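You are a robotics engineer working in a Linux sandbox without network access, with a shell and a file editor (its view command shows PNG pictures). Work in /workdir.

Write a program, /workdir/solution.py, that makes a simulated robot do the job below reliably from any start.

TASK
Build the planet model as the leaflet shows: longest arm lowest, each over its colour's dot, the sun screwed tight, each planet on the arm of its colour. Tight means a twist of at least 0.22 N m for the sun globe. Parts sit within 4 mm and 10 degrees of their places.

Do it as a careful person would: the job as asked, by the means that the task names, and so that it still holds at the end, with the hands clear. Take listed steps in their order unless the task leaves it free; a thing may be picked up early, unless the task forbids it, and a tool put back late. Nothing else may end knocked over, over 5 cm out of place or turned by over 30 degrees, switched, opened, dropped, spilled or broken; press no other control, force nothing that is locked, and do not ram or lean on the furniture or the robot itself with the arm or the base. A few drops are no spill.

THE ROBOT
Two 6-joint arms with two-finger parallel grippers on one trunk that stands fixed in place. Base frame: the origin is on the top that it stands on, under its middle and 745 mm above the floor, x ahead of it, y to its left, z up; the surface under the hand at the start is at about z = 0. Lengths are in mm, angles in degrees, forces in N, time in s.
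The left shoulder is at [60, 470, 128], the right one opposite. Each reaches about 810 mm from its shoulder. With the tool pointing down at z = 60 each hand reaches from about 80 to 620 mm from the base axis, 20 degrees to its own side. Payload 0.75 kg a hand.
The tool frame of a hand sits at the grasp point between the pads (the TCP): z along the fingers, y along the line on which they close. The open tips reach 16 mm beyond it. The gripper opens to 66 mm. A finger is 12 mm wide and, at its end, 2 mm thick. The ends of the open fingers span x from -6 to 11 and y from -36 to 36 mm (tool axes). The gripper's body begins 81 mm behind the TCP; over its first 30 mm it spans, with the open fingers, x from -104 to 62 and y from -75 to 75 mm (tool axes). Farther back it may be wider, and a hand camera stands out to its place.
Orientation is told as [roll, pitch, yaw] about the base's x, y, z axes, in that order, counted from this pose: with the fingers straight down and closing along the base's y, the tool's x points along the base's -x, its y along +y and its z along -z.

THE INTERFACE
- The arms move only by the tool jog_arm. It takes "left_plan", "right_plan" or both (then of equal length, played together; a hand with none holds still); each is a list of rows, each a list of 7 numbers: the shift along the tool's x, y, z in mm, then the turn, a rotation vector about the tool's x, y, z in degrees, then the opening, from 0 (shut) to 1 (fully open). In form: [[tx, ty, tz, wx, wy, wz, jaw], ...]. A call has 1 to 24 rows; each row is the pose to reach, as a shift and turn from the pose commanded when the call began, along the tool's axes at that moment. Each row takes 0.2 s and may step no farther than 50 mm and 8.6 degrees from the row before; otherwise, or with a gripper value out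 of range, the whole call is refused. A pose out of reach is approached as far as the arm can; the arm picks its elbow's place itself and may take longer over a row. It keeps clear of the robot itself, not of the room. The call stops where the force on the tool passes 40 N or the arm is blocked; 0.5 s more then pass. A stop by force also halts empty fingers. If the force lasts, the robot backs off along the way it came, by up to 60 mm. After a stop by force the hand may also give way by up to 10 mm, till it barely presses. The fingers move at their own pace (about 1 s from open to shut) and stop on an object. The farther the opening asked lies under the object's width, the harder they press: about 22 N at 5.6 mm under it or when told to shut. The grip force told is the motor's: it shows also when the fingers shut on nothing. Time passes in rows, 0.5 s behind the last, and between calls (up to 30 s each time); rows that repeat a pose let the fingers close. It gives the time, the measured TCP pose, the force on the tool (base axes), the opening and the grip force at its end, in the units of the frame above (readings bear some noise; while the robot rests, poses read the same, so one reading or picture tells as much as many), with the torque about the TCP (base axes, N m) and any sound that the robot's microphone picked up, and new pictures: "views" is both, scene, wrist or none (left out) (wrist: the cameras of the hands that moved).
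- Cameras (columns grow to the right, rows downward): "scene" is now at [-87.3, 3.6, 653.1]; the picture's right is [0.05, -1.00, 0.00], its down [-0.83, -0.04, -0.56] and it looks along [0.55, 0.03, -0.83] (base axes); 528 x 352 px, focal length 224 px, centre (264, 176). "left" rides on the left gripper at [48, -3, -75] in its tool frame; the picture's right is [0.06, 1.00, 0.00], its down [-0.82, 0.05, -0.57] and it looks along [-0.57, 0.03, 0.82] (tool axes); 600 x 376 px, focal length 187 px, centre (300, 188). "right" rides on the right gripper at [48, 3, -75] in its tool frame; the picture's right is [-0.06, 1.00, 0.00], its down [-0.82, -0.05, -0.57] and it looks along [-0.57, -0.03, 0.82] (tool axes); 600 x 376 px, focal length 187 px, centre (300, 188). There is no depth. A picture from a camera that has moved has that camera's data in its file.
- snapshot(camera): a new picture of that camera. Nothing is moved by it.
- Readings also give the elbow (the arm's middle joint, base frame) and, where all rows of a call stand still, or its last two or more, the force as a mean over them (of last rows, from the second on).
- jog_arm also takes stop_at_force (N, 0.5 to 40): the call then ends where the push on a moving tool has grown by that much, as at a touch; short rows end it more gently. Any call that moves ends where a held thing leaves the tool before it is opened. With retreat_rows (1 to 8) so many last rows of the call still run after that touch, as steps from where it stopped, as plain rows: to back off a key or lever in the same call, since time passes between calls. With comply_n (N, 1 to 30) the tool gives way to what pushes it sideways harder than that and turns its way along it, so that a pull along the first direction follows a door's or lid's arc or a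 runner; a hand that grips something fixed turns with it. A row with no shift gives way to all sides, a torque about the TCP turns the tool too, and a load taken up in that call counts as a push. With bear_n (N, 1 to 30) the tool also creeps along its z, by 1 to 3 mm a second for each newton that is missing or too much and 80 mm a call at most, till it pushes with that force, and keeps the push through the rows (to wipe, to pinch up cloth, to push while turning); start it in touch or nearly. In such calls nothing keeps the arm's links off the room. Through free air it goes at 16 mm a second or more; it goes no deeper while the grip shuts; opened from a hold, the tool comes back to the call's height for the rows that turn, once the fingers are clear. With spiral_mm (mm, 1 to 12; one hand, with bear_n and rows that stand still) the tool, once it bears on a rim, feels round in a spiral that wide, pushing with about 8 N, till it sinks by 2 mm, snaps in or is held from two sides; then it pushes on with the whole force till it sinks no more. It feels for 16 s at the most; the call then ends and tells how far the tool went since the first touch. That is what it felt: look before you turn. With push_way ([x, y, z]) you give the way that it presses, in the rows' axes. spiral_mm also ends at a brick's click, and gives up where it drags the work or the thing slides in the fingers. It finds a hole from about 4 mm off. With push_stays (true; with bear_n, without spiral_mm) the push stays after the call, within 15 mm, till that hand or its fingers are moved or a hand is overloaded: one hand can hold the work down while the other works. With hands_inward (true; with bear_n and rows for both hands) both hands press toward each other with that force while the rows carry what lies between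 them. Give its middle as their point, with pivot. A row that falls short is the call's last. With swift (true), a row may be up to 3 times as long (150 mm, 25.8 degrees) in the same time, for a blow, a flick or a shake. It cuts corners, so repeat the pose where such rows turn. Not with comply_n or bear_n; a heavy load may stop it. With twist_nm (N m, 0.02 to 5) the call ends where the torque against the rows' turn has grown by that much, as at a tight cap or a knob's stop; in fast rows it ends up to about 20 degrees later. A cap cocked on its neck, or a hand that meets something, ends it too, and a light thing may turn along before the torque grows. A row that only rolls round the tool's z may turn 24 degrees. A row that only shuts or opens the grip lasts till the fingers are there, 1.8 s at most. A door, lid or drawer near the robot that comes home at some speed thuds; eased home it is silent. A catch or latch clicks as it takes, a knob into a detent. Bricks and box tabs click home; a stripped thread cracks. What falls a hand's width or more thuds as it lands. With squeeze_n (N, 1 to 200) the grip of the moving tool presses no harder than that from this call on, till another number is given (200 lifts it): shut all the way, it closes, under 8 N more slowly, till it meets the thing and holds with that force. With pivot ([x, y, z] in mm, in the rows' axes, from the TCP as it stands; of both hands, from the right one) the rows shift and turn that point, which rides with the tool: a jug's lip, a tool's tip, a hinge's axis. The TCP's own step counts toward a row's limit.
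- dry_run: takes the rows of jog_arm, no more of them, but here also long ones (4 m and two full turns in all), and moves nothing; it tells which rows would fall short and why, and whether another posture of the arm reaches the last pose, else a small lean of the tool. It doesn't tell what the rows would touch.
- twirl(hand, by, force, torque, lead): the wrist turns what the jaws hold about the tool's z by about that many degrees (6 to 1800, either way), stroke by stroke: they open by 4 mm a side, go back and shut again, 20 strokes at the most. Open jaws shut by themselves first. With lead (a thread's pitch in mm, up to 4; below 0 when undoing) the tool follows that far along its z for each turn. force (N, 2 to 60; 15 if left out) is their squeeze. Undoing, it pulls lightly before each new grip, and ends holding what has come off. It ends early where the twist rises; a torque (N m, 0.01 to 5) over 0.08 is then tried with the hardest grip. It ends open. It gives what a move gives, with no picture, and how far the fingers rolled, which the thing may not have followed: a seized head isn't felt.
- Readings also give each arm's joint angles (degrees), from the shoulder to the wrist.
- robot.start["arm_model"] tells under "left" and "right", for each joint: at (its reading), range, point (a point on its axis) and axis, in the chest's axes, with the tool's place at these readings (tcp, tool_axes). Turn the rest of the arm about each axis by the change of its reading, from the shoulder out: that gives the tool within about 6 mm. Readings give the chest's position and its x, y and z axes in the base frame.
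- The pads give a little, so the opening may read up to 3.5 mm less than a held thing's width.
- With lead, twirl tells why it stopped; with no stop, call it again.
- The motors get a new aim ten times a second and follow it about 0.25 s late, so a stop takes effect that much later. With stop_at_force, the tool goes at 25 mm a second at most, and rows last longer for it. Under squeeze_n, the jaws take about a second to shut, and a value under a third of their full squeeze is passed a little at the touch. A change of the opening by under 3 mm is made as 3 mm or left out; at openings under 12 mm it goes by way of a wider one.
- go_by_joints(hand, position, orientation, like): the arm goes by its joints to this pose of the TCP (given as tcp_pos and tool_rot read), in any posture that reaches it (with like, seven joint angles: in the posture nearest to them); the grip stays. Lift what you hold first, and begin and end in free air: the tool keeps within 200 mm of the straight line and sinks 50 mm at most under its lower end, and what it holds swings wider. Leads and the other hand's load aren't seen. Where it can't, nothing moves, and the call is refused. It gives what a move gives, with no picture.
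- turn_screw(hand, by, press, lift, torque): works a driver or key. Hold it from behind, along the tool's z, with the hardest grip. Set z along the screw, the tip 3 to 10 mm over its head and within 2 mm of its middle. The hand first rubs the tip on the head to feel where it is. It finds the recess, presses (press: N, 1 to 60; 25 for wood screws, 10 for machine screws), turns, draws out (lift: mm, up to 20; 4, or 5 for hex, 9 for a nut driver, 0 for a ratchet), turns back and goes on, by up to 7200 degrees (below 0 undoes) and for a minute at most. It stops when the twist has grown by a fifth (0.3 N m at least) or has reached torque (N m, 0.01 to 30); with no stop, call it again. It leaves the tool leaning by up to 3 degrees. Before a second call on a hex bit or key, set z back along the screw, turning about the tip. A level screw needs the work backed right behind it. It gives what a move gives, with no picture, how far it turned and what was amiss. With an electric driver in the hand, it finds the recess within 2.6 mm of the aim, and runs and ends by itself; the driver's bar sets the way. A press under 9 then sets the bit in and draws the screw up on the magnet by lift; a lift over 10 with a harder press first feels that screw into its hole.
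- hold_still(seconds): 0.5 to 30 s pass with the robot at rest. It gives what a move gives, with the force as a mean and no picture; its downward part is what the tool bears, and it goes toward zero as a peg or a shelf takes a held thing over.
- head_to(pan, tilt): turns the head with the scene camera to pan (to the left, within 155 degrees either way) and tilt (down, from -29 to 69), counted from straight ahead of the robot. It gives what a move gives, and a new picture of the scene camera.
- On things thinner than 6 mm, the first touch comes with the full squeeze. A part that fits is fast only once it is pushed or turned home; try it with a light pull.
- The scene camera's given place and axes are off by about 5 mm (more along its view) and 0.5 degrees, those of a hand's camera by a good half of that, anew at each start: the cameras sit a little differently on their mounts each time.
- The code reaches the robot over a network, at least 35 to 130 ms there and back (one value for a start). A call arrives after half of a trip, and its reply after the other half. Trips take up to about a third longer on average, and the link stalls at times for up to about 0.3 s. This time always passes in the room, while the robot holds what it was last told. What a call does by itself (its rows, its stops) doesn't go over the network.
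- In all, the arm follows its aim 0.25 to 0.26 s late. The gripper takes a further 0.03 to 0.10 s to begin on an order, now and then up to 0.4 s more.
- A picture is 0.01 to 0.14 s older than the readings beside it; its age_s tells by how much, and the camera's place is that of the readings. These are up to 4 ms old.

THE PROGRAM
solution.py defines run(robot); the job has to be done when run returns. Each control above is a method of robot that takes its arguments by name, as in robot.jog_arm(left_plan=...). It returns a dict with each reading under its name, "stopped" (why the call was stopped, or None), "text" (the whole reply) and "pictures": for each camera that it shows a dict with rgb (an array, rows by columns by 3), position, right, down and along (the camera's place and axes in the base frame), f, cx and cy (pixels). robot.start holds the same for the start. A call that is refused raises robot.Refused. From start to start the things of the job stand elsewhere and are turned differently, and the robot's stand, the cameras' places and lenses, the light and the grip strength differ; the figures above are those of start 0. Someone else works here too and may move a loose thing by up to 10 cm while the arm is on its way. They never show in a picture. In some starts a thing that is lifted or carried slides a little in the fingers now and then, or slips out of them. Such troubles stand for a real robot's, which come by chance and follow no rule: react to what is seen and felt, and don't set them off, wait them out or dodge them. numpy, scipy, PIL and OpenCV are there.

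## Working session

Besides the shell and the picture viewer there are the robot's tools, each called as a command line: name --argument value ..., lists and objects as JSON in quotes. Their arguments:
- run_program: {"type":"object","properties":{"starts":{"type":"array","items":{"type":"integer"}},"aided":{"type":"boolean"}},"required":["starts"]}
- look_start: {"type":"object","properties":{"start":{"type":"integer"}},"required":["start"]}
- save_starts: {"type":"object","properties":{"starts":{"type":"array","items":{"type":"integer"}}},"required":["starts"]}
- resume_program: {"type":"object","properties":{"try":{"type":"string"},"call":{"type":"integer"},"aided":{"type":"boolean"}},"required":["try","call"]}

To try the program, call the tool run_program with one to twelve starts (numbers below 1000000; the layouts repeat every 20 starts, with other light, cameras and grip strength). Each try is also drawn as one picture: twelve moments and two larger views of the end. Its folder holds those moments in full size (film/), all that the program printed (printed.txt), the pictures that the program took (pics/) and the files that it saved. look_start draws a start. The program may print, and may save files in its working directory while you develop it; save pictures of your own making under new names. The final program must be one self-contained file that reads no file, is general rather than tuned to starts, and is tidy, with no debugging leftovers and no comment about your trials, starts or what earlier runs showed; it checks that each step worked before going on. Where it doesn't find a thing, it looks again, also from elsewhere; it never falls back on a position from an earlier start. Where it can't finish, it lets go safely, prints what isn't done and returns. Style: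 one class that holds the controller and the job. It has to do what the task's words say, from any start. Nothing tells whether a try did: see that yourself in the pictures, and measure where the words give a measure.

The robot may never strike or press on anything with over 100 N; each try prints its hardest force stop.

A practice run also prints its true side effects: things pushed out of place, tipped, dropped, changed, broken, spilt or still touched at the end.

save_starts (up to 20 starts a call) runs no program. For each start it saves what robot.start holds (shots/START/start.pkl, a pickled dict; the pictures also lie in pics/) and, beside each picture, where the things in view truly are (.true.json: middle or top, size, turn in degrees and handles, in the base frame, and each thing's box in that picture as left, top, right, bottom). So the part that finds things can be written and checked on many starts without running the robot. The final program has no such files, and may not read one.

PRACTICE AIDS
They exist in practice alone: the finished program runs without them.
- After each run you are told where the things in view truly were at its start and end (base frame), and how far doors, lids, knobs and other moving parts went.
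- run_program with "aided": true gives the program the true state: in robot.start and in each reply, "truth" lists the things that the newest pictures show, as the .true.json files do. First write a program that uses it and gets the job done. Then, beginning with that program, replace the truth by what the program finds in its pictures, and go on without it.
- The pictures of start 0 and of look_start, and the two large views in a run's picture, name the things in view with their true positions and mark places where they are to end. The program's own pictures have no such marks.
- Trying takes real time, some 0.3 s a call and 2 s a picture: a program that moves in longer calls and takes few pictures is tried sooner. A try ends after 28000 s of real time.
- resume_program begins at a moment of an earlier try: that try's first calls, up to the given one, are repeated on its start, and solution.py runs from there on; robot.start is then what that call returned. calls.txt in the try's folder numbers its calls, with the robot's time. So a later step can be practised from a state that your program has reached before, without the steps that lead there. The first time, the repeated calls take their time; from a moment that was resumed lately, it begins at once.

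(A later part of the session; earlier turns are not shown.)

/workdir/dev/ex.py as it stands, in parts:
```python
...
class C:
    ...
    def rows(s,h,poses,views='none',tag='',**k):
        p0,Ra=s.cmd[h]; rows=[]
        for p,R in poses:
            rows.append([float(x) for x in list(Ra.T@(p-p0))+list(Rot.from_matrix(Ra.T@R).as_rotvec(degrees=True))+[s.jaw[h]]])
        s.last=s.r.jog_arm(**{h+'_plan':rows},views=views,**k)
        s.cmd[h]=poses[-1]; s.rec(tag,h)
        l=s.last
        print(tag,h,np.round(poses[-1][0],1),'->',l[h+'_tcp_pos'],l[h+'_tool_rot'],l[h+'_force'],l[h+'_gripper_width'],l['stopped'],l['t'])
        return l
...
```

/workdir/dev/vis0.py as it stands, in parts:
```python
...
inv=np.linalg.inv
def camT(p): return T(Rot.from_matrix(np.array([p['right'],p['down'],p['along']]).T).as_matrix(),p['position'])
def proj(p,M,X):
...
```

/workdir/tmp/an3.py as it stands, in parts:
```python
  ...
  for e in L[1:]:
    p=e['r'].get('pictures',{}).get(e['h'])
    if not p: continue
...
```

```bash
cd /workdir; mkdir -p src; cat > src/00_head.py <<'E'
"""Builds the planet model: eight arms on the post, the sun on top, a planet on each arm.

Lengths are in mm and angles in degrees. Poses are 4 x 4 matrices.
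"""
import cv2
import numpy as np
from numpy.linalg import inv, norm
from scipy import ndimage
from scipy.optimize import least_squares

UP = np.array([0.0, 0.0, 1.0])
JOINTS = [0, 1, 3, 4, 5, 6]
SHOULDER = {"left": np.array([60.0, 470.0, 128.0]), "right": np.array([60.0, -470.0, 128.0])}

DISC_TOP = 18.0
POST_TOP = 119.0
DOT_RADIUS = 8.8
# colour: (direction on the disc, distance of the dot from the post, colour of the dot)
DOTS = {
    "purple": (0, 86, (60, 45, 120)), "teal": (180, 86, (55, 140, 135)),
    "yellow": (120, 86, (160, 140, 50)), "orange": (300, 86, (165, 95, 45)),
    "red": (60, 86, (150, 45, 35)), "blue": (240, 86, (35, 80, 150)),
    "white": (0, 62, (170, 165, 150)), "grey": (180, 62, (100, 95, 90)),
}


def rot(vector):
    """Rotation matrix of a rotation vector."""
    return cv2.Rodrigues(np.radians(np.asarray(vector, float)))[0]


def rotvec(matrix):
    """Rotation vector of a rotation matrix."""
    m = matrix[:3, :3]
    v = np.array([m[2, 1] - m[1, 2], m[0, 2] - m[2, 0], m[1, 0] - m[0, 1]]) / 2
    if np.trace(m) < -0.9:
        return np.degrees(cv2.Rodrigues(np.ascontiguousarray(m))[0].ravel())
    return np.degrees(v * np.arctan2(norm(v), (np.trace(m) - 1) / 2) / max(norm(v), 1e-12))


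def frame(place=(0, 0, 0), turn=(0, 0, 0)):
    """Pose from a place and a rotation vector or matrix."""
    pose = np.eye(4)
    pose[:3, :3] = rot(turn) if np.ndim(turn) == 1 else turn
    pose[:3, 3] = place
    return pose


def nudge(six):
    return frame(six[:3], six[3:6])


def apply(pose, points):
    return np.asarray(points, float) @ pose[:3, :3].T + pose[:3, 3]


def unit(vectors):
    vectors = np.asarray(vectors, float)
    return vectors / np.maximum(norm(vectors, axis=-1, keepdims=True), 1e-9)


def heading(angle):
    angle = np.radians(angle)
    return np.stack([np.cos(angle), np.sin(angle), 0 * angle], -1)


def azimuth(vector):
    return np.degrees(np.arctan2(vector[1], vector[0]))


def wrap(angle):
    return (angle + 180) % 360 - 180


def tool_turn(direction, lean):
    """Fingers down, then tipped toward `direction` by `lean`; the hand's camera trails behind."""
    return rot([0, 0, direction]) @ rot([0, -lean, 0]) @ np.diag([-1.0, 1.0, -1.0])


class Trouble(Exception):
    """A step could not be done."""


class PlanetModelBuilder:
    """The controller of both arms and the job that it does."""

E
cat > src/10_motion.py <<'E'
    def __init__(self, robot):
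        self.robot = robot
        self.reading = robot.start
        self.chain, self.mount, self.offset, self.mount_error = {}, {}, {}, {}
        self.command, self.jaw, self.drag = {}, {}, {}
        self.sightings, self.base = [], None
        for hand in SHOULDER:
            model = robot.start["arm_model"][hand]
            chest = np.array([0.0, 0.0, SHOULDER[hand][2]])
            axes = unit(np.array(model["axis"])[JOINTS])
            left, _, right = np.linalg.svd(np.array(model["tool_axes"]).T)
            tool = frame(model["tcp"] + chest, left @ right)
            self.chain[hand] = (np.array(model["at"])[JOINTS], np.array(model["point"])[JOINTS] + chest,
                                axes, tool, np.array(model["range"])[JOINTS])
            self.mount[hand] = inv(tool) @ self.stated_camera(robot.start["pictures"][hand])
            self.offset[hand] = np.zeros(6)
            self.mount_error[hand] = np.zeros(6)
            self.command[hand] = self.joints(hand)
            self.jaw[hand] = 1.0
            self.drag[hand] = np.zeros((2, 6))

    # ------------------------------------------------------------------ kinematics

    def forward(self, hand, angles, jacobian=False):
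        """Tool pose at these joint angles and, if asked, its change per degree of each joint."""
        rest, points, axes, tool, _ = self.chain[hand]
        pose, lines = np.eye(4), []
        for point, axis, angle in zip(points, axes, angles - rest):
            lines.append((pose[:3, :3] @ point + pose[:3, 3], pose[:3, :3] @ axis))
            turn = rot(axis * angle)
            pose = pose @ frame(point - turn @ point, turn)
        pose = pose @ tool
        if not jacobian:
            return pose
        points, axes = np.array(lines).transpose(1, 0, 2)
        return pose, np.vstack([np.radians(np.cross(axes, pose[:3, 3] - points)).T, axes.T])

    def inverse(self, hand, pose, seed):
        """Joint angles near `seed` that give the pose; None if there are none."""
        angles = np.array(seed, float)
        for _ in range(40):
            now, jacobian = self.forward(hand, angles, True)
            error = np.r_[pose[:3, 3] - now[:3, 3], rotvec(pose[:3, :3] @ now[:3, :3].T)]
            if abs(error).max() < 1e-3:
                return angles
            step = np.linalg.lstsq(jacobian, error, rcond=1e-6)[0]
            angles += step * min(1.0, 25 / abs(step).max())
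        return None

    def posture(self, hand, pose, margin=6.0):
        """Joint readings that put the true tool at the pose, elbow up and clear of the limits."""
        wrist = pose[:3, 3] - 200 * pose[:3, 2] - SHOULDER[hand]
        if not 170 < norm(wrist) < 592:
            return None
        axes, limits = self.chain[hand][2], self.chain[hand][4]
        seed = np.array([azimuth(wrist) * axes[0, 2], 0, 90, 0, 80, 0])
        seed[5] = rotvec(self.forward(hand, seed)[:3, :3].T @ pose[:3, :3])[2]
        seed[5] *= np.sign(self.forward(hand, seed, True)[1][3:, 5] @ self.forward(hand, seed)[:3, 2])
        angles = self.inverse(hand, pose, seed)
        if angles is None:
            return None
        angles = wrap(angles - self.offset[hand])
        inside = (angles > limits[:, 0] + margin) & (angles < limits[:, 1] - margin)
        return angles if inside.all() and angles[4] > 12 else None

    def joints(self, hand):
        """Joint readings, refined by the finer reading of the tool's pose."""
        roll, pitch, yaw = self.reading[hand + "_tool_rot"]
        turn = rot([0, 0, yaw]) @ rot([0, pitch, 0]) @ rot([roll, 0, 0]) @ tool_turn(0, 0)
        coarse = np.array(self.reading[hand + "_joint angles"])[JOINTS]
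        fine = self.inverse(hand, frame(self.reading[hand + "_tcp_pos"], turn), coarse)
        return coarse if fine is None else fine

    def tool(self, hand):
        """True pose of the tool."""
        return self.forward(hand, self.joints(hand) + self.offset[hand])

    # ------------------------------------------------------------------ motion

    def dead_band(self, hand, angles):
        """How far a joint's command must lead it to move it down (first row) or up (second row)."""
        pose, jacobian = self.forward(hand, angles, True)
        weight = -np.degrees(jacobian[2] + np.cross(jacobian[3:].T, np.radians(-120 * pose[:3, 2]))[:, 2]) / 1000
        low = [-0.19, min(-5.1 * weight[1], -0.5), -0.9, -0.17 - 5 * weight[3], -0.3, -0.25]
        high = [0.19, 0.05, 0.25, 0.17 - 5 * weight[3], 0.3, 0.25]
        return np.array([low, high]) + self.drag[hand]

    def send(self, hand, commands, look=False, **options):
        """Plays a list of joint commands as rows of jog_arm."""
        rows, last = [], self.command[hand]
        for angles in commands:
            step = inv(self.forward(hand, last)) @ self.forward(hand, angles)
            count = int(max(norm(step[:3, 3]) / 44, norm(rotvec(step)) / 7.8)) + 1
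            rows += [last + (angles - last) * (i + 1) / count for i in range(count)]
            last = angles
        while rows:
            batch, rows = rows[:24], rows[24:]
            origin = inv(self.forward(hand, self.command[hand]))
            steps = [origin @ self.forward(hand, angles) for angles in batch]
            plan = [[*map(float, step[:3, 3]), *map(float, rotvec(step)), float(self.jaw[hand])] for step in steps]
            views = "wrist" if look and not rows else "none"
            self.reading = self.robot.jog_arm(**{hand + "_plan": plan}, views=views, **options)
            self.command[hand] = batch[-1]
            if self.reading["stopped"]:
                self.after_stop(hand)
                return None
        return self.view(hand) if look else None

    def after_stop(self, hand):
        """After a stop the robot holds the hand about where it stands."""
        self.note("stopped", hand, self.reading["stopped"])
        angles = self.joints(hand)
        self.command[hand] = angles + self.dead_band(hand, angles).mean(0)

    def follow(self, hand, path, look=False, rest=0, **options):
        """Takes the joints along a path, leading each one by its friction in the way that it goes."""
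        now = self.joints(hand)
        lead, commands = self.command[hand] - now, []
        for index, angles in enumerate(path):
            low, high = self.dead_band(hand, angles)
            change = angles - now
            moving = abs(change) > 0.015
            lead = np.where(moving, np.where(change > 0, high, low), np.clip(lead, low + 0.05, high - 0.05))
            if index == 0 and len(path) > 1:
                commands.append(now + lead)
            now = np.where(moving, angles, now)
            commands.append(now + lead)
        return self.send(hand, commands + commands[-1:] * rest, look, **options)

    def travel(self, hand, pose, look=False):
        """Goes to a pose by the joints, through free air."""
        goal, now = self.posture(hand, pose, 2.0), self.joints(hand)
        if goal is None:
            raise Trouble(f"the {hand} hand can't reach {np.round(pose[:3, 3])}")
        step = inv(self.forward(hand, now)) @ self.forward(hand, goal)
        count = int(max(norm(step[:3, 3]) / 32, abs(goal - now).max() / 7, norm(rotvec(step)) / 6.5)) + 1
        shares = np.r_[np.linspace(0, 1, count + 1)[1:-1], 1 - 0.4 / count, 1 - 0.1 / count, 1]
        return self.follow(hand, [now + (goal - now) * share for share in shares], look, rest=1)

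    def glide(self, hand, pose, step=10.0, look=False, **options):
        """Goes to a pose in a straight line, `step` mm a row."""
        start, angles = self.tool(hand), self.joints(hand) + self.offset[hand]
        shift, turn = pose[:3, 3] - start[:3, 3], rotvec(pose[:3, :3] @ start[:3, :3].T)
        count = int(max(norm(shift) / step, norm(turn) / min(6, step))) + 1
        shares = np.linspace(0, 1, count + 1)[1:]
        if norm(shift) / count > 3:
            shares = np.r_[shares[:-1], 1 - 0.4 / count, 1 - 0.12 / count, 1]
        path = []
        for share in shares:
            angles = self.inverse(hand, frame(start[:3, 3] + shift * share, rot(turn * share) @ start[:3, :3]), angles)
            if angles is None:
                raise Trouble(f"the {hand} hand can't reach {np.round(pose[:3, 3])}")
            path.append(angles - self.offset[hand])
        return self.follow(hand, path, look, **options)

    def settle(self, hand, pose, point=(0, 0, 0), within=0.3, height=0.8, tries=7):
        """Creeps until a point of the tool lies where `pose` puts it; returns what is left, level."""
        scale = np.array([1 / within, 1 / within, 1 / height, 2.5, 2.5, 2.5])
        for attempt in range(tries + 1):
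            now = self.joints(hand)
            tool, jacobian = self.forward(hand, now + self.offset[hand], True)
            lever = tool[:3, :3] @ np.asarray(point, float)
            jacobian[:3] += np.radians(np.cross(jacobian[3:].T, lever)).T
            error = np.r_[apply(pose, point) - apply(tool, point), rotvec(pose[:3, :3] @ tool[:3, :3].T)]
            if attempt == tries or max(norm((error * scale)[:2]), abs(error * scale)[2:].max()) < 1:
                break
            stiff = np.diag([4.0, 6.0, 4.0, 1.0, 1.0, 1.0])
            change = np.linalg.lstsq(np.vstack([jacobian * scale[:, None], stiff]),
                                     np.r_[error * scale, np.zeros(6)], rcond=None)[0]
            free = abs(change) > [0.03, 0.08, 0.06, 0.03, 0.03, 0.15]
            if not free.any():
                break
            change = np.zeros(6)
            change[free] = np.linalg.lstsq(np.vstack([jacobian * scale[:, None], stiff / 3])[:, free],
                                           np.r_[error * scale, np.zeros(6)], rcond=None)[0]
            self.follow(hand, [now + change])
            self.learn_drag(hand, now, change)
        return norm(error[:2])

    def learn_drag(self, hand, before, wanted):
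        """Corrects the dead band by what a small free move of the joints fell short or overshot."""
        missed = wanted - (self.joints(hand) - before)
        for joint in np.nonzero(abs(wanted) > 0.015)[0]:
            side = int(wanted[joint] > 0)
            self.drag[hand][side, joint] += np.clip(0.6 * missed[joint], -0.15, 0.15)
        self.drag[hand] = np.clip(self.drag[hand], -0.5, 0.5)

    def grip(self, hand, opening, look=False, **options):
        """Sets the fingers' opening in mm and returns what they reached."""
        self.jaw[hand] = float(np.clip(opening / 66, 0, 1))
        self.send(hand, [self.command[hand]] * 2, look, **options)
        return self.reading[hand + "_gripper_width"]

    def note(self, *words):
        pass

E
cat > src/20_camera.py <<'E'
    # ------------------------------------------------------------------ cameras

    @staticmethod
    def stated_camera(picture):
        left, _, right = np.linalg.svd(np.array([picture["right"], picture["down"], picture["along"]]).T)
        return frame(picture["position"], left @ right)

    def view(self, camera):
        """The newest picture of a camera, with the joint readings that go with it."""
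        picture = self.reading["pictures"][camera]
        view = {"camera": camera, "image": picture["rgb"].astype(np.float32), "f": picture["f"],
                "middle": np.array([picture["cx"], picture["cy"]]) - 0.5, "pose": self.stated_camera(picture)}
        if camera != "scene":
            view["angles"] = self.inverse(camera, view["pose"] @ inv(self.mount[camera]), self.joints(camera))
            view["width"] = self.reading[camera + "_gripper_width"]
            self.place_view(view)
        return view

    def place_view(self, view):
        hand = view["camera"]
        view["tool"] = self.forward(hand, view["angles"] + self.offset[hand])
        view["pose"] = view["tool"] @ self.mount[hand] @ nudge(self.mount_error[hand])

    def look(self, camera):
        self.reading = {**self.reading, **self.robot.snapshot(camera=camera)}
        return self.view(camera)

    @staticmethod
    def project(view, points):
        local = (np.asarray(points) - view["pose"][:3, 3]) @ view["pose"][:3, :3]
        return local[..., :2] / np.maximum(local[..., 2:], 1.0) * view["f"] + view["middle"]

    @staticmethod
    def rays(view, pixels):
        flat = (np.asarray(pixels, float) - view["middle"]) / view["f"]
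        return unit(np.concatenate([flat, np.ones(flat.shape[:-1] + (1,))], -1) @ view["pose"][:3, :3].T)

    def on_level(self, view, pixels, height):
        """Where the rays through these pixels meet a level plane."""
        rays, eye = self.rays(view, pixels), view["pose"][:3, 3]
        return eye + rays * (height - eye[2]) / np.minimum(rays[..., 2:], -0.02)

    @staticmethod
    def sample(image, pixels):
        """Values of a picture at sub-pixel places; NaN outside it."""
        flat = pixels.reshape(-1, 2)[:, ::-1].T
        layers = image.reshape(image.shape[:2] + (-1,))
        values = [ndimage.map_coordinates(layers[..., i], flat, order=1, cval=np.nan) for i in range(layers.shape[2])]
        return np.stack(values, -1).reshape(pixels.shape[:-1] + image.shape[2:])

    # ------------------------------------------------------------------ the base

    @staticmethod
    def dot_places():
        return np.array([heading(angle) * radius + UP * DISC_TOP for angle, radius, _ in DOTS.values()])

    def search_base(self, view, near, span):
        """Rough pose of the base within `span` of a place, by its dark disc and its ring of dots."""
        cell, half = 2.0, span + 110
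        grid = np.mgrid[-half:half:cell, -half:half:cell]
        points = np.stack([near[0] + grid[1], near[1] + grid[0], np.full_like(grid[0], DISC_TOP)], -1)
        plan = cv2.GaussianBlur(np.nan_to_num(self.sample(view["image"], self.project(view, points))), (0, 0), 1.2)
        red, blue, top = plan[..., 0], plan[..., 2], plan.max(2)
        navy = (blue > red * 1.15 + 1) & (top < 95) & (blue > 16)
        wood = (red > blue * 1.2) & (top > 45)
        if navy.sum() < 500:
            return None
        radius = np.hypot(*np.mgrid[-55:56, -55:56]) * cell
        disc = cv2.filter2D(np.float32(navy - 1.5 * wood), -1, np.float32(radius < 97), borderType=0)
        disc += 2 * cv2.filter2D(np.float32(1.0 * wood - navy), -1, np.float32(radius > 101), borderType=0) * 0.5
        row, column = np.unravel_index(disc.argmax(), disc.shape)
        ground = np.median(plan[navy], 0)
        shade = plan / (plan.sum(2, keepdims=True) + 1e-3)
        bright = np.clip(norm(plan - ground, axis=2) / 40, 0, 1) * (top > 1.3 * ground.max())
        around = cv2.blur(np.float32(navy), (15, 15))
        maps = [np.pad(cv2.dilate(np.float32(bright * np.minimum(around * 3, 1) * np.exp(
            -(norm(shade - np.array(colour) / sum(colour), axis=2) / 0.1) ** 2)), np.ones((3, 3))), 60)
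            for _, _, colour in DOTS.values()]
        best = (0, None)
        for angle in range(0, 360, 2):
            cells = np.round(self.dot_places() @ rot([0, 0, angle]).T / cell).astype(int)
            score = sum(m[row + y + 50:row + y + 71, column + x + 50:column + x + 71] for m, (x, y, _) in zip(maps, cells))
            score = cv2.GaussianBlur(score, (0, 0), 1)
            if score.max() > best[0]:
                y, x = np.unravel_index(score.argmax(), score.shape)
                place = [near[0] - half + (column + x - 10) * cell, near[1] - half + (row + y - 10) * cell, 0]
                best = (score.max(), frame(place, [0, 0, angle]))
        return best[1] if best[0] > 1.5 else None

    def find_dots(self, view, base, reach):
        """Indices and exact pixels of the dots that show, searched within `reach` of where `base` puts them."""
        spokes = heading(np.arange(0, 360, 15.0))
        radii = np.arange(DOT_RADIUS - reach, DOT_RADIUS + reach, 0.25)
        basis, every = np.c_[spokes[:, :2], np.ones(len(spokes))], np.arange(len(spokes))
        indices, pixels = [], []
        for index, middle in enumerate(self.dot_places()):
            good = np.zeros(1)
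            for _ in range(2):
                lines = self.sample(view["image"], self.project(view, apply(base, middle + radii[:, None] * spokes[:, None])))
                if np.isnan(lines).any():
                    good = np.zeros(1)
                    break
                inner = np.median(lines[:, :3].reshape(-1, 3), 0)
                outer = np.median(lines[:, -8:-4].reshape(-1, 3), 0)
                share = (lines - outer) @ (inner - outer) / (norm(inner - outer) ** 2 + 1e-6)
                edge = np.argmax(share < 0.5, 1)
                good = (edge > 2) & (edge < len(radii) - 7) & (norm(inner - outer) > 20)
                edge = np.clip(edge, 1, len(radii) - 7)
                good &= norm(lines[every, edge + 6] - outer, axis=1) < 0.3 * norm(inner - outer)
                if good.sum() < 10:
                    break
                found = radii[edge] - 0.25 * (0.5 - share[every, edge]) / (share[every, edge - 1] - share[every, edge] + 1e-9)
                for _ in range(3):
                    circle = np.linalg.lstsq(basis[good], found[good], rcond=None)[0]
                    miss = abs(found - basis @ circle)
                    good &= miss < max(0.35, 2.5 * np.median(miss[good]))
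                middle = middle + [circle[0], circle[1], 0]
            if good.sum() >= 14 and abs(circle[2] - DOT_RADIUS) < 0.9:
                indices.append(index)
                pixels.append(self.project(view, apply(base, middle)))
        return np.array(indices, int), np.array(pixels).reshape(-1, 2)

    def sight_base(self, view, guess, tilt=0.02):
        """Fits the base to the dots in one picture; returns its pose there and the dots, or None."""
        pose = guess
        for reach in (7, 5, 4):
            indices, pixels = self.find_dots(view, pose, reach)
            if len(indices) < 3:
                return None
            dots = self.dot_places()[indices]

            def misses(six):
                seen = self.project(view, apply(guess @ nudge(six), dots)) - pixels
                return np.r_[seen.ravel(), six * [0.002, 0.002, tilt / 3, tilt, tilt, 0.002]]

            fit = least_squares(misses, np.zeros(6), loss="soft_l1", f_scale=0.2)
            pose = guess @ nudge(fit.x)
        good = norm(fit.fun[:-6].reshape(-1, 2), axis=1) < 0.5
        return (pose, indices[good], pixels[good]) if good.sum() >= 3 else None

    def solve_calibration(self):
        """Fits the joints' offsets, the cameras' mounts and the base's places to all sightings of the dots."""
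        hands, stands = list(SHOULDER), sorted({sighting["stand"] for sighting in self.sightings})
        guesses = {sighting["stand"]: sighting["base"] for sighting in self.sightings}
        spread = np.r_[np.tile([1.5, 0.7, 0.7, 2.5, 2.5, 2.5, 3, 3, 3, 0.35, 0.35, 0.35], 2), np.full(3 * len(stands), 50)]

        def base_of(values, stand):
            x, y, yaw = values[24 + 3 * stands.index(stand):][:3]
            return frame(guesses[stand][:3, 3] * [1, 1, 0] + [x, y, 0], [0, 0, azimuth(guesses[stand][:3, 0]) + yaw])

        def misses(values):
            out = [values / spread * 0.25]
            for sighting in self.sightings:
                hand = sighting["camera"]
                own = values[12 * hands.index(hand):][:12]
                pose = self.forward(hand, sighting["angles"] + own[:6]) @ self.mount[hand] @ nudge(own[6:])
                dots = apply(base_of(values, sighting["stand"]), self.dot_places()[sighting["dots"]])
                out.append((self.project({**sighting, "pose": pose}, dots) - sighting["pixels"]).ravel())
            return np.concatenate(out)

        start = np.r_[np.concatenate([np.r_[self.offset[h], self.mount_error[h]] for h in hands]), np.zeros(3 * len(stands))]
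        start = least_squares(misses, start, loss="soft_l1", f_scale=2.0, x_scale=spread, max_nfev=12).x
        fit = least_squares(misses, start, loss="cauchy", f_scale=0.6, x_scale=spread, max_nfev=12)
        for index, hand in enumerate(hands):
            self.offset[hand], self.mount_error[hand] = fit.x[12 * index:][:6], fit.x[12 * index:][6:12]
        self.base = base_of(fit.x, self.sightings[-1]["stand"])
        self.note("calibrated", fit.x[:12], fit.x[12:24], self.base[:2, 3], azimuth(self.base[:3, 0]), np.median(abs(fit.fun[len(start):])))
        return np.median(abs(fit.fun[len(start):]))

    def park(self, hand):
        self.travel(hand, frame([330, np.sign(SHOULDER[hand][1]) * 420, 290], tool_turn(0, 0)))

    def take_command(self, hand):
        """Sends a hand to its parking place by an absolute order, so that its command is known exactly."""
        pose = frame([330, np.sign(SHOULDER[hand][1]) * 420, 290], tool_turn(0, 0))
        self.reading = self.robot.go_by_joints(hand=hand, position=pose[:3, 3].tolist(), orientation=[0, 0, 0])
        self.command[hand] = self.inverse(hand, pose, self.joints(hand))

    def calibrate(self, hand):
        """Looks at the base from several sides and postures."""
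        # turn of the view, its slant from the vertical, its distance, and the sideways tip of the hand
        for turn, slant, distance, tip in ((0, 30, 330, 0), (-55, 25, 300, 10), (-100, 15, 270, -8), (-30, 45, 330, -15),
                                           (0, 15, 260, 0), (35, 45, 330, 15), (100, 15, 270, 8), (55, 25, 300, -10)):
            middle = self.base[:3, 3]
            direction = azimuth(middle - SHOULDER[hand]) + turn
            eye = middle + distance * (UP * np.cos(np.radians(slant)) - heading(direction) * np.sin(np.radians(slant)))
            for back in range(0, 200, 20):
                place = eye - back * unit((middle - SHOULDER[hand]) * [1, 1, 0])
                sight = unit(middle - place)
                across = unit(np.cross(sight, heading(direction)))
                aim = frame(place, np.c_[-across, np.cross(sight, -across), sight]) @ frame(turn=[-18, 0, 0])
                pose = aim @ frame(turn=[0, 0, tip]) @ inv(self.mount[hand])
                if self.posture(hand, pose) is not None:
                    break
            else:
                continue
            view = self.travel(hand, pose, look=True)
            rough = self.search_base(view, middle, 130)
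            seen = None if rough is None else self.sight_base(view, rough)
            self.note("calibration view", hand, pose[:3, 3], seen and (seen[0][:3, 3], azimuth(seen[0][:3, 0]), len(seen[1])))
            if seen and len(seen[1]) >= 4:
                moved = norm(seen[0][:2, 3] - middle[:2]) > 35
                stand = self.sightings[-1]["stand"] + moved if self.sightings else 0
                self.sightings.append({**view, "image": None, "base": seen[0], "dots": seen[1], "pixels": seen[2], "stand": stand})
                if moved:
                    self.base = frame(seen[0][:3, 3] * [1, 1, 0], [0, 0, azimuth(seen[0][:3, 0])])
        return self.solve_calibration()

E
cat > dev/devkit.py <<'E'
"""development harness: logs, saves views and state"""
import sys,glob,pickle,time,os
import numpy as np
np.set_printoptions(precision=2,suppress=True,linewidth=220)
def load(src='/workdir/src'):
    code=''.join(open(f).read() for f in sorted(glob.glob(src+'/*.py')))
    ns={}; exec(compile(code,'built','exec'),ns); return ns,code
class Spy:
    def __init__(s,robot): s._r=robot; s.start=robot.start; s.Refused=robot.Refused; s.n=0
    def __getattr__(s,k):
        f=getattr(s._r,k)
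        def g(**a):
            r=f(**a); s.n+=1
            return r
        return g
def dev(Base):
    class Dev(Base):
        def __init__(s,robot,state=None):
            s.logf=open('log.txt','a'); s.nview=0; os.makedirs('v',exist_ok=True); s.t0=time.time()
            robot=Spy(robot)
            if state is None: super().__init__(robot)
            else:
                d=pickle.load(open(state,'rb')); robot.n=d.pop('_n'); s.__dict__.update(d); s.robot=robot; s.reading={**s.reading,**robot.start}
        def note(s,*w):
            print(f"[c{s.robot.n} v{s.nview} t{s.reading.get('t',0):.0f} w{time.time()-s.t0:.0f}]",*[round(float(x),2) if isinstance(x,(float,np.floating)) else x for x in w],file=s.logf,flush=True)
        def view(s,c):
            v=super().view(c); s.nview+=1; v['n']=s.nview
            pickle.dump({**v,'image':v['image'].astype('u1'),'truth':s.reading.get('truth'),'call':s.robot.n},open(f'v/{s.nview:03d}.pkl','wb'))
            return v
        def save(s,name):
            d={k:v for k,v in s.__dict__.items() if k not in('robot','logf','t0')}; d['_n']=s.robot.n
            pickle.dump(d,open(f'state_{name}.pkl','wb')); s.note('STATE',name,'call',s.robot.n)
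        def truth(s,name,r=None):
            for t in (r or s.reading).get('truth') or []:
                if t['name'].startswith(name): return t
    return Dev
E
cat > solution.py <<'E'
import sys; sys.path.insert(0,'/workdir/dev')
import devkit; ns,_=devkit.load(); globals().update(ns)
def run(robot):
    c=devkit.dev(PlanetModelBuilder)(robot)
    for h in SHOULDER: c.take_command(h)
    v=c.look('scene'); c.note(c.reading.keys()); T0={t['name'].split()[0]:t for t in c.reading['truth']}
    c.base=c.search_base(v,[310,40],200); c.note(c.base[:3,3],azimuth(c.base[:3,0]))
    for h in ('right','left'):
        c.calibrate(h); c.park(h)
    c.T0=T0; c.save('cal')
    h='left'; rng=np.random.default_rng(0)
    for i in range(12):
        P=frame(c.base[:3,3]+UP*170+rng.normal(0,8,3),tool_turn(-55+rng.normal(0,5),15))
        c.travel(h,P) if i==0 else c.glide(h,P,4)
        e0=c.tool(h)[:3,3]-P[:3,3]; n=c.robot.n
        c.settle(h,P); c.note('settle',e0,c.tool(h)[:3,3]-P[:3,3],rotvec(inv(P)@c.tool(h)),c.robot.n-n)
        P=frame([0,0,-20])@P; c.glide(h,P,2); c.note('   down',c.tool(h)[:3,3]-P[:3,3])
    c.note(c.drag[h])
E
```

```text
(no output)
```

run_program --starts '[1,17]' --aided true

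```text
start 1: the program ran to its end; ended at 193 s after 110 calls; force stops 0; side effects: none; picture: runs/006_start1/film.png
truly, at the start (base frame, mm): planet model base middle [284.0, 14.0, 60.0], turned -110.0 degrees; purple planet arm middle [270.0, 298.0, 55.0], turned -2.0 degrees; neptune globe middle [445.0, -184.0, 19.0], turned -119.0 degrees; teal planet arm middle [266.0, 414.0, 50.0], turned -2.0 degrees; uranus globe middle [195.0, -232.0, 18.0], turned 29.0 degrees; yellow planet arm middle [252.0, 241.0, 44.0], turned -2.0 degrees; saturn globe middle [340.0, -315.0, 33.0], turned 180.0 degrees; orange planet arm middle [248.0, 357.0, 39.0], turned -2.0 degrees; jupiter globe middle [459.0, -245.0, 34.0], turned 70.0 degrees; red planet arm middle [414.0, 352.0, 33.0], turned 178.0 degrees; mars globe middle [238.0, -357.0, 23.0], turned 170.0 degrees; blue planet arm middle [417.0, 236.0, 28.0], turned 178.0 degrees; earth globe middle [386.0, -219.0, 25.0], turned -158.0 degrees; white planet arm middle [429.0, 409.0, 22.0], turned 178.0 degrees; venus globe middle [291.0, -371.0, 25.0], turned -154.0 degrees; grey planet arm middle [432.0, 293.0, 17.0], turned 178.0 degrees
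truly, at the end (base frame, mm): planet model base middle [284.0, 14.0, 60.0], turned -110.0 degrees; purple planet arm middle [270.0, 298.0, 55.0], turned -2.0 degrees; neptune globe middle [445.0, -184.0, 19.0], turned -119.0 degrees; teal planet arm middle [266.0, 414.0, 50.0], turned -2.0 degrees; uranus globe middle [195.0, -232.0, 18.0], turned 29.0 degrees; yellow planet arm middle [252.0, 241.0, 44.0], turned -2.0 degrees; saturn globe middle [340.0, -315.0, 33.0], turned 180.0 degrees; orange planet arm middle [248.0, 357.0, 39.0], turned -2.0 degrees; jupiter globe middle [459.0, -245.0, 34.0], turned 70.0 degrees; red planet arm middle [414.0, 352.0, 33.0], turned 178.0 degrees; mars globe middle [238.0, -357.0, 23.0], turned 170.0 degrees; blue planet arm middle [417.0, 236.0, 28.0], turned 178.0 degrees; earth globe middle [386.0, -219.0, 25.0], turned -158.0 degrees; white planet arm middle [429.0, 409.0, 22.0], turned 178.0 degrees; venus globe middle [291.0, -371.0, 25.0], turned -154.0 degrees; grey planet arm middle [432.0, 293.0, 17.0], turned 178.0 degrees

start 17: the program ran to its end; ended at 193 s after 117 calls; force stops 0; side effects: none; picture: runs/006_start17/film.png
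truly, at the start (base frame, mm): planet model base middle [273.0, 90.0, 60.0], turned 114.0 degrees; purple planet arm middle [290.0, 366.0, 55.0], turned -3.0 degrees; neptune globe middle [384.0, -137.0, 19.0], turned 126.0 degrees; teal planet arm middle [289.0, 482.0, 50.0], turned -3.0 degrees; uranus globe middle [145.0, -356.0, 20.0], turned 111.0 degrees; yellow planet arm middle [271.0, 309.0, 44.0], turned -3.0 degrees; saturn globe middle [340.0, -265.0, 33.0], turned 180.0 degrees; orange planet arm middle [270.0, 425.0, 39.0], turned -3.0 degrees; jupiter globe middle [427.0, -229.0, 34.0], turned 16.0 degrees; red planet arm middle [436.0, 417.0, 33.0], turned 177.0 degrees; mars globe middle [311.0, -188.0, 23.0], turned 139.0 degrees; blue planet arm middle [436.0, 300.0, 28.0], turned 177.0 degrees; earth globe middle [340.0, -345.0, 27.0], turned 180.0 degrees; white planet arm middle [452.0, 474.0, 22.0], turned 177.0 degrees; venus globe middle [220.0, -203.0, 25.0], turned -154.0 degrees; grey planet arm middle [452.0, 358.0, 17.0], turned 177.0 degrees
truly, at the end (base frame, mm): planet model base middle [273.0, 90.0, 60.0], turned 114.0 degrees; purple planet arm middle [290.0, 366.0, 55.0], turned -3.0 degrees; neptune globe middle [384.0, -137.0, 19.0], turned 126.0 degrees; teal planet arm middle [289.0, 482.0, 50.0], turned -3.0 degrees; uranus globe middle [145.0, -356.0, 20.0], turned 111.0 degrees; yellow planet arm middle [271.0, 309.0, 44.0], turned -3.0 degrees; saturn globe middle [340.0, -265.0, 33.0], turned 180.0 degrees; orange planet arm middle [270.0, 425.0, 39.0], turned -3.0 degrees; jupiter globe middle [427.0, -229.0, 34.0], turned 16.0 degrees; red planet arm middle [436.0, 417.0, 33.0], turned 177.0 degrees; mars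 globe middle [311.0, -188.0, 23.0], turned 139.0 degrees; blue planet arm middle [436.0, 300.0, 28.0], turned 177.0 degrees; earth globe middle [340.0, -345.0, 27.0], turned 180.0 degrees; white planet arm middle [452.0, 474.0, 22.0], turned 177.0 degrees; venus globe middle [220.0, -203.0, 25.0], turned -154.0 degrees; grey planet arm middle [452.0, 358.0, 17.0], turned 177.0 degrees
```

```bash
cd /workdir; cat runs/006_start1/log.txt | cut -c1-250; tail -32 runs/006_start17/log.txt | cut -c1-250
```

```text
[c3 v1 t2 w3] dict_keys(['stopped', 'text', 't', 'left_tcp_pos', 'left_tool_rot', 'left_force', 'left_ft_torque', 'left_gripper_width', 'left_grasp_force', 'left_joint angles', 'left_elbow', 'right_tcp_pos', 'right_tool_rot', 'right_force', 'right_ft
[c3 v1 t2 w3] [276.  20.   0.] -110.0
[c4 v2 t6 w7] calibration view right [234.54 -72.89 222.98] (array([293.58,  -3.72,  -7.77]), np.float64(-109.74830704385117), 6)
[c5 v3 t10 w11] calibration view right [207.97   7.75 203.9 ] (array([300.35,  -4.76,  -0.61]), np.float64(-110.14080173429788), 6)
[c6 v4 t13 w14] calibration view right [249.45  20.93 183.37] (array([297.57,  -6.22,  -1.02]), np.float64(-110.01800848794046), 7)
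[c7 v5 t17 w18] calibration view right [150.56 -72.67 189.07] (array([307.13,   1.56,   3.98]), np.float64(-110.43560868198206), 8)
[c8 v6 t20 w21] calibration view right [296.3  -18.09 174.09] (array([292.06,  -0.79,  -3.47]), np.float64(-110.01857232518837), 8)
[c9 v7 t23 w25] calibration view right [ 325.48 -153.21  189.29] (array([272.12,   0.83, -11.2 ]), np.float64(-107.89734587079212), 8)
[c10 v8 t27 w29] calibration view right [290.23 -19.16 183.37] (array([288.11,  -6.13,  -3.56]), np.float64(-110.10553743888576), 8)
[c11 v9 t30 w32] calibration view right [307.77 -58.52 203.79] (array([284.75,  -5.23,  -8.16]), np.float64(-109.52224782401923), 8)
[c11 v9 t30 w33] calibrated [0. 0. 0. 0. 0. 0. 0. 0. 0. 0. 0. 0.] [-0.24 -0.03 -0.16  2.04 -2.84 -0.83 -0.94 -1.98 -2.95  0.14 -0.17 -0.12] [290.63  17.12] -109.22 0.05
[c14 v10 t41 w43] calibration view left [244.55 108.51 223.55] (array([289.82,  20.82,   2.32]), np.float64(-111.9267672628101), 8)
[c15 v11 t44 w47] calibration view left [324.38  78.1  204.52] (array([290.23,  23.36,  -0.3 ]), np.float64(-111.92880531012256), 6)
[c16 v12 t47 w50] calibration view left [314.94  24.75 184.46] (array([290.66,  19.  ,   2.86]), np.float64(-111.46198276890937), 8)
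[c17 v13 t51 w54] calibration view left [298.14 173.64 189.48] (array([281.2 ,  24.9 ,  -6.84]), np.float64(-112.71500511601623), 7)
[c18 v14 t54 w57] calibration view left [280.61  37.7  174.81] (array([289.33,  19.6 ,   3.27]), np.float64(-111.86088577178454), 8)
[c19 v15 t58 w60] calibration view left [153.09  92.01 189.67] (array([287.11,  10.27,  11.07]), np.float64(-111.87600629377506), 7)
[c20 v16 t62 w64] calibration view left [269.74   2.65 184.52] (array([288.54,  16.82,   3.92]), np.float64(-111.47815403160052), 8)
[c21 v17 t64 w67] calibration view left [221.46  26.5  204.43] (array([290.07,  16.51,   6.02]), np.float64(-111.83284069922816), 8)
[c21 v17 t64 w69] calibrated [-1.73 -0.23  0.44  2.35 -0.55  1.17 -1.3  -2.07  3.19 -0.35  0.14  0.08] [-0.28 -0.02 -0.14  2.06 -2.81 -1.07 -1.01 -2.   -3.16  0.1  -0.18 -0.14] [290.65  16.82] -109.0 0.07
[c22 v17 t70 w73] STATE cal call 22
[c30 v17 t80 w83] settle [ 0.45 -0.05 -3.59] [ 0.31  0.62 -1.18] [-0.06  0.38 -0.05] 7
[c31 v17 t83 w85]    down [ 1.23  1.01 -1.69]
[c39 v17 t92 w92] settle [0.08 1.73 1.36] [-0.01  1.1   1.21] [ 0.02  0.2  -0.11] 7
[c40 v17 t95 w95]    down [ 0.83  0.31 -0.4 ]
[c48 v17 t102 w102] settle [ 1.01  0.6  -2.99] [-0.07  0.18  0.14] [ 0.1  -0.19  0.14] 7
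[c49 v17 t106 w105]    down [-0.25  0.24 -2.53]
[c57 v17 t114 w112] settle [-0.1  -0.59  0.89] [-0.73  0.1  -0.21] [-0.01  0.19 -0.19] 7
[c58 v17 t117 w114]    down [ 0.52  0.79 -3.49]
[c62 v17 t122 w119] settle [ 1.45  0.53 -1.48] [-0.13  0.2   0.54] [ 0.06 -0.07  0.01] 3
[c63 v17 t126 w122]    down [-0.64  0.26 -2.85]
[c67 v17 t130 w126] settle [ 0.07  1.42 -0.62] [ 0.03 -0.17 -0.71] [-0.08 -0.19  0.22] 3
[c68 v17 t133 w129]    down [ 1.13  1.19 -1.56]
[c76 v17 t142 w136] settle [ 1.54  0.21 -0.91] [0.39 0.58 0.74] [-0.04  0.4   0.14] 7
[c77 v17 t145 w139]    down [-0.58  1.46 -2.76]
[c85 v17 t153 w146] settle [ 0.33 -0.27  1.2 ] [ 0.85 -1.14 -0.34] [-0.08 -0.19  0.22] 7
[c86 v17 t156 w148]    down [-1.    1.58 -2.51]
[c94 v17 t165 w156] settle [0.9  2.37 0.02] [ 0.09 -0.13  0.85] [-0.03 -0.26  0.02] 7
[c95 v17 t168 w158]    down [-0.56  1.81 -2.44]
[c98 v17 t172 w162] settle [-0.07  1.32 -0.77] [-0.11 -0.2   0.79] [ 0.27 -0.27  0.08] 2
[c99 v17 t176 w165]    down [-0.25  0.81 -3.66]
[c107 v17 t184 w173] settle [0.61 1.41 1.34] [-0.29 -0.67 -0.11] [ 0.32 -0.54  0.15] 7
[c108 v17 t187 w175]    down [ 0.11  1.89 -1.65]
[c109 v17 t190 w178] settle [0.06 0.16 0.02] [0.06 0.16 0.02] [ 0.11 -0.09 -0.11] 0
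[c110 v17 t193 w180]    down [-0.5   1.51 -2.17]
[c110 v17 t193 w180] [[-0.03 -0.07  0.09  0.04  0.04  0.02]
 [-0.05 -0.39  0.23 -0.16 -0.05  0.11]]
[c18 v14 t54 w56] calibration view left [262.17 112.82 174.73] (array([275.1 ,  98.1 ,  -0.84]), np.float64(115.50310732136761), 7)
[c19 v15 t57 w60] calibration view left [132.4  161.6  189.53] (array([284.19, 106.42,  -3.56]), np.float64(116.25902014436505), 8)
[c20 v16 t61 w64] calibration view left [252.54  77.07 184.45] (array([271.69, 100.91,   0.04]), np.float64(115.36067411843726), 8)
[c21 v17 t64 w66] calibration view left [203.34  98.96 204.3 ] (array([274.08, 103.31,  -3.68]), np.float64(115.55328312399284), 7)
[c21 v17 t64 w68] calibrated [ 0.48  0.14 -0.02 -0.81 -1.69 -1.34 -1.56 -0.4  -1.9  -0.1  -0.05  0.01] [-0.72 -0.07 -0.56  0.88  0.56 -4.77  1.11 -1.69 -1.04 -0.35  0.26  0.08] [279.08  89.04] 113.52 0.09
[c22 v17 t69 w72] STATE cal call 22
[c29 v17 t77 w80] settle [ 0.52 -0.69  0.01] [ 0.23 -0.06 -0.58] [ 0.1  -0.17  0.21] 6
[c30 v17 t80 w82]    down [-0.47  0.42 -3.01]
[c38 v17 t89 w90] settle [ 1.1  -0.09  1.44] [ 0.28 -0.02  0.13] [-0.24  0.29 -0.27] 7
[c39 v17 t92 w93]    down [ 0.28  0.78 -1.35]
[c47 v17 t99 w100] settle [-0.86  0.21 -2.22] [-0.34  0.72 -0.32] [0.   0.32 0.01] 7
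[c48 v17 t102 w103]    down [ 0.03 -0.8  -1.4 ]
[c53 v17 t108 w108] settle [-0.38  0.21 -0.08] [ 0.02 -0.27  0.23] [ 0.16 -0.35 -0.12] 4
[c54 v17 t111 w110]    down [ 0.11 -0.2  -0.59]
[c62 v17 t120 w118] settle [-0.98  0.17 -1.52] [0.82 0.26 0.83] [-0.13 -0.31 -0.27] 7
[c63 v17 t122 w120]    down [-0.17 -0.94 -0.44]
[c66 v17 t126 w124] settle [-0.57 -0.23  1.4 ] [-0.16 -0.12 -0.73] [0.11 0.13 0.08] 2
[c67 v17 t129 w126]    down [ 0.93 -0.05 -0.31]
[c75 v17 t137 w134] settle [-0.14  0.46 -2.55] [ 0.35 -0.03  0.92] [-0.03 -0.19  0.1 ] 7
[c76 v17 t140 w136]    down [-0.55 -0.23 -0.48]
[c84 v17 t148 w143] settle [0.55 0.03 0.34] [-0.95 -0.55  0.22] [ 0.23 -0.16  0.07] 7
[c85 v17 t151 w146]    down [ 0.44 -0.78 -0.89]
[c89 v17 t156 w150] settle [1.02 0.63 0.06] [ 0.03 -0.06 -0.46] [ 0.05  0.02 -0.21] 3
[c90 v17 t159 w152]    down [ 0.51 -0.77  0.25]
[c98 v17 t167 w160] settle [0.02 0.26 0.81] [-0.2   0.25  0.31] [0.04 0.17 0.05] 7
[c99 v17 t170 w162]    down [-0.43  0.42 -2.27]
[c107 v17 t179 w170] settle [ 0.02  0.22 -1.04] [ 0.34 -0.26  0.36] [ 0.16 -0.21 -0.1 ] 7
[c108 v17 t182 w172]    down [ 0.73  0.8  -0.45]
[c116 v17 t190 w180] settle [ 0.71  0.89 -0.69] [ 0.39 -1.    1.93] [ 0.05 -0.04 -0.13] 7
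[c117 v17 t193 w182]    down [ 0.36 -1.13 -0.75]
[c117 v17 t193 w182] [[ 0.09  0.09  0.22 -0.04 -0.24 -0.02]
 [-0.04 -0.1  -0.33 -0.07 -0.18  0.07]]
```

```bash
cd /workdir; cat > solution.py <<'E'
import sys; sys.path.insert(0,'/workdir/dev')
import devkit; ns,_=devkit.load(); globals().update(ns)
import pickle
def run(robot):
    c=devkit.dev(PlanetModelBuilder)(robot)
    h='left'; c.take_command(h)
    P=frame([250,0,190],tool_turn(-65,15)); c.travel(h,P)
    q=c.joints(h); out=[]
    def go(cmds,tag):
        c.send(h,cmds); out.append((tag,cmds[-1],c.joints(h),np.array(c.reading[h+'_joint angles'])[JOINTS],c.reading[h+'_force'],c.reading['t']))
    lo,hi=c.dead_band(h,q); c.note(lo,hi)
    go([q+hi-.2],'pre')
    for i in range(30): go([q+hi-.2+.05*i],'up')
    q=c.joints(h); go([q+(lo+hi)/2],'mid'); go([q+lo+.2],'pre')
    for i in range(30): go([q+lo+.2-.05*i],'down')
    q=c.joints(h); go([q+(lo+hi)/2],'mid'); go([q+hi],'pre')
    for i in range(10): go([q+hi+.5*i+.1*k for k in range(1,6)],'up5')
    q=c.joints(h); go([q+(lo+hi)/2],'mid'); go([q+lo],'pre')
    for i in range(10): go([q+lo-.5*i-.1*k for k in range(1,6)],'down5')
    q=c.joints(h)
    for i in range(12): go([q+[hi+.3,lo-.3][i%2]],'alt')
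    for i in range(8): go([q+(lo+hi)/2+(-1)**(k+i)*((hi-lo)/2+.5-.08*k) for k in range(12) for _ in range(2)],'degauss')
    pickle.dump(out,open('out.pkl','wb'))
E
```

```text
(no output)
```

run_program --starts '[1]'

```text
start 1: the program ran to its end; ended at 156 s after 117 calls; force stops 0; side effects: none; picture: runs/007_start1/film.png
truly, at the start (base frame, mm): planet model base middle [284.0, 14.0, 60.0], turned -110.0 degrees; purple planet arm middle [270.0, 298.0, 55.0], turned -2.0 degrees; neptune globe middle [445.0, -184.0, 19.0], turned -119.0 degrees; teal planet arm middle [266.0, 414.0, 50.0], turned -2.0 degrees; uranus globe middle [195.0, -232.0, 18.0], turned 29.0 degrees; yellow planet arm middle [252.0, 241.0, 44.0], turned -2.0 degrees; saturn globe middle [340.0, -315.0, 33.0], turned 180.0 degrees; orange planet arm middle [248.0, 357.0, 39.0], turned -2.0 degrees; jupiter globe middle [459.0, -245.0, 34.0], turned 70.0 degrees; red planet arm middle [414.0, 352.0, 33.0], turned 178.0 degrees; mars globe middle [238.0, -357.0, 23.0], turned 170.0 degrees; blue planet arm middle [417.0, 236.0, 28.0], turned 178.0 degrees; earth globe middle [386.0, -219.0, 25.0], turned -158.0 degrees; white planet arm middle [429.0, 409.0, 22.0], turned 178.0 degrees; venus globe middle [291.0, -371.0, 25.0], turned -154.0 degrees; grey planet arm middle [432.0, 293.0, 17.0], turned 178.0 degrees
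truly, at the end (base frame, mm): planet model base middle [284.0, 14.0, 60.0], turned -110.0 degrees; purple planet arm middle [270.0, 298.0, 55.0], turned -2.0 degrees; neptune globe middle [445.0, -184.0, 19.0], turned -119.0 degrees; teal planet arm middle [266.0, 414.0, 50.0], turned -2.0 degrees; uranus globe middle [195.0, -232.0, 18.0], turned 29.0 degrees; yellow planet arm middle [252.0, 241.0, 44.0], turned -2.0 degrees; saturn globe middle [340.0, -315.0, 33.0], turned 180.0 degrees; orange planet arm middle [248.0, 357.0, 39.0], turned -2.0 degrees; jupiter globe middle [459.0, -245.0, 34.0], turned 70.0 degrees; red planet arm middle [414.0, 352.0, 33.0], turned 178.0 degrees; mars globe middle [238.0, -357.0, 23.0], turned 170.0 degrees; blue planet arm middle [417.0, 236.0, 28.0], turned 178.0 degrees; earth globe middle [386.0, -219.0, 25.0], turned -158.0 degrees; white planet arm middle [429.0, 409.0, 22.0], turned 178.0 degrees; venus globe middle [291.0, -371.0, 25.0], turned -154.0 degrees; grey planet arm middle [432.0, 293.0, 17.0], turned 178.0 degrees
```

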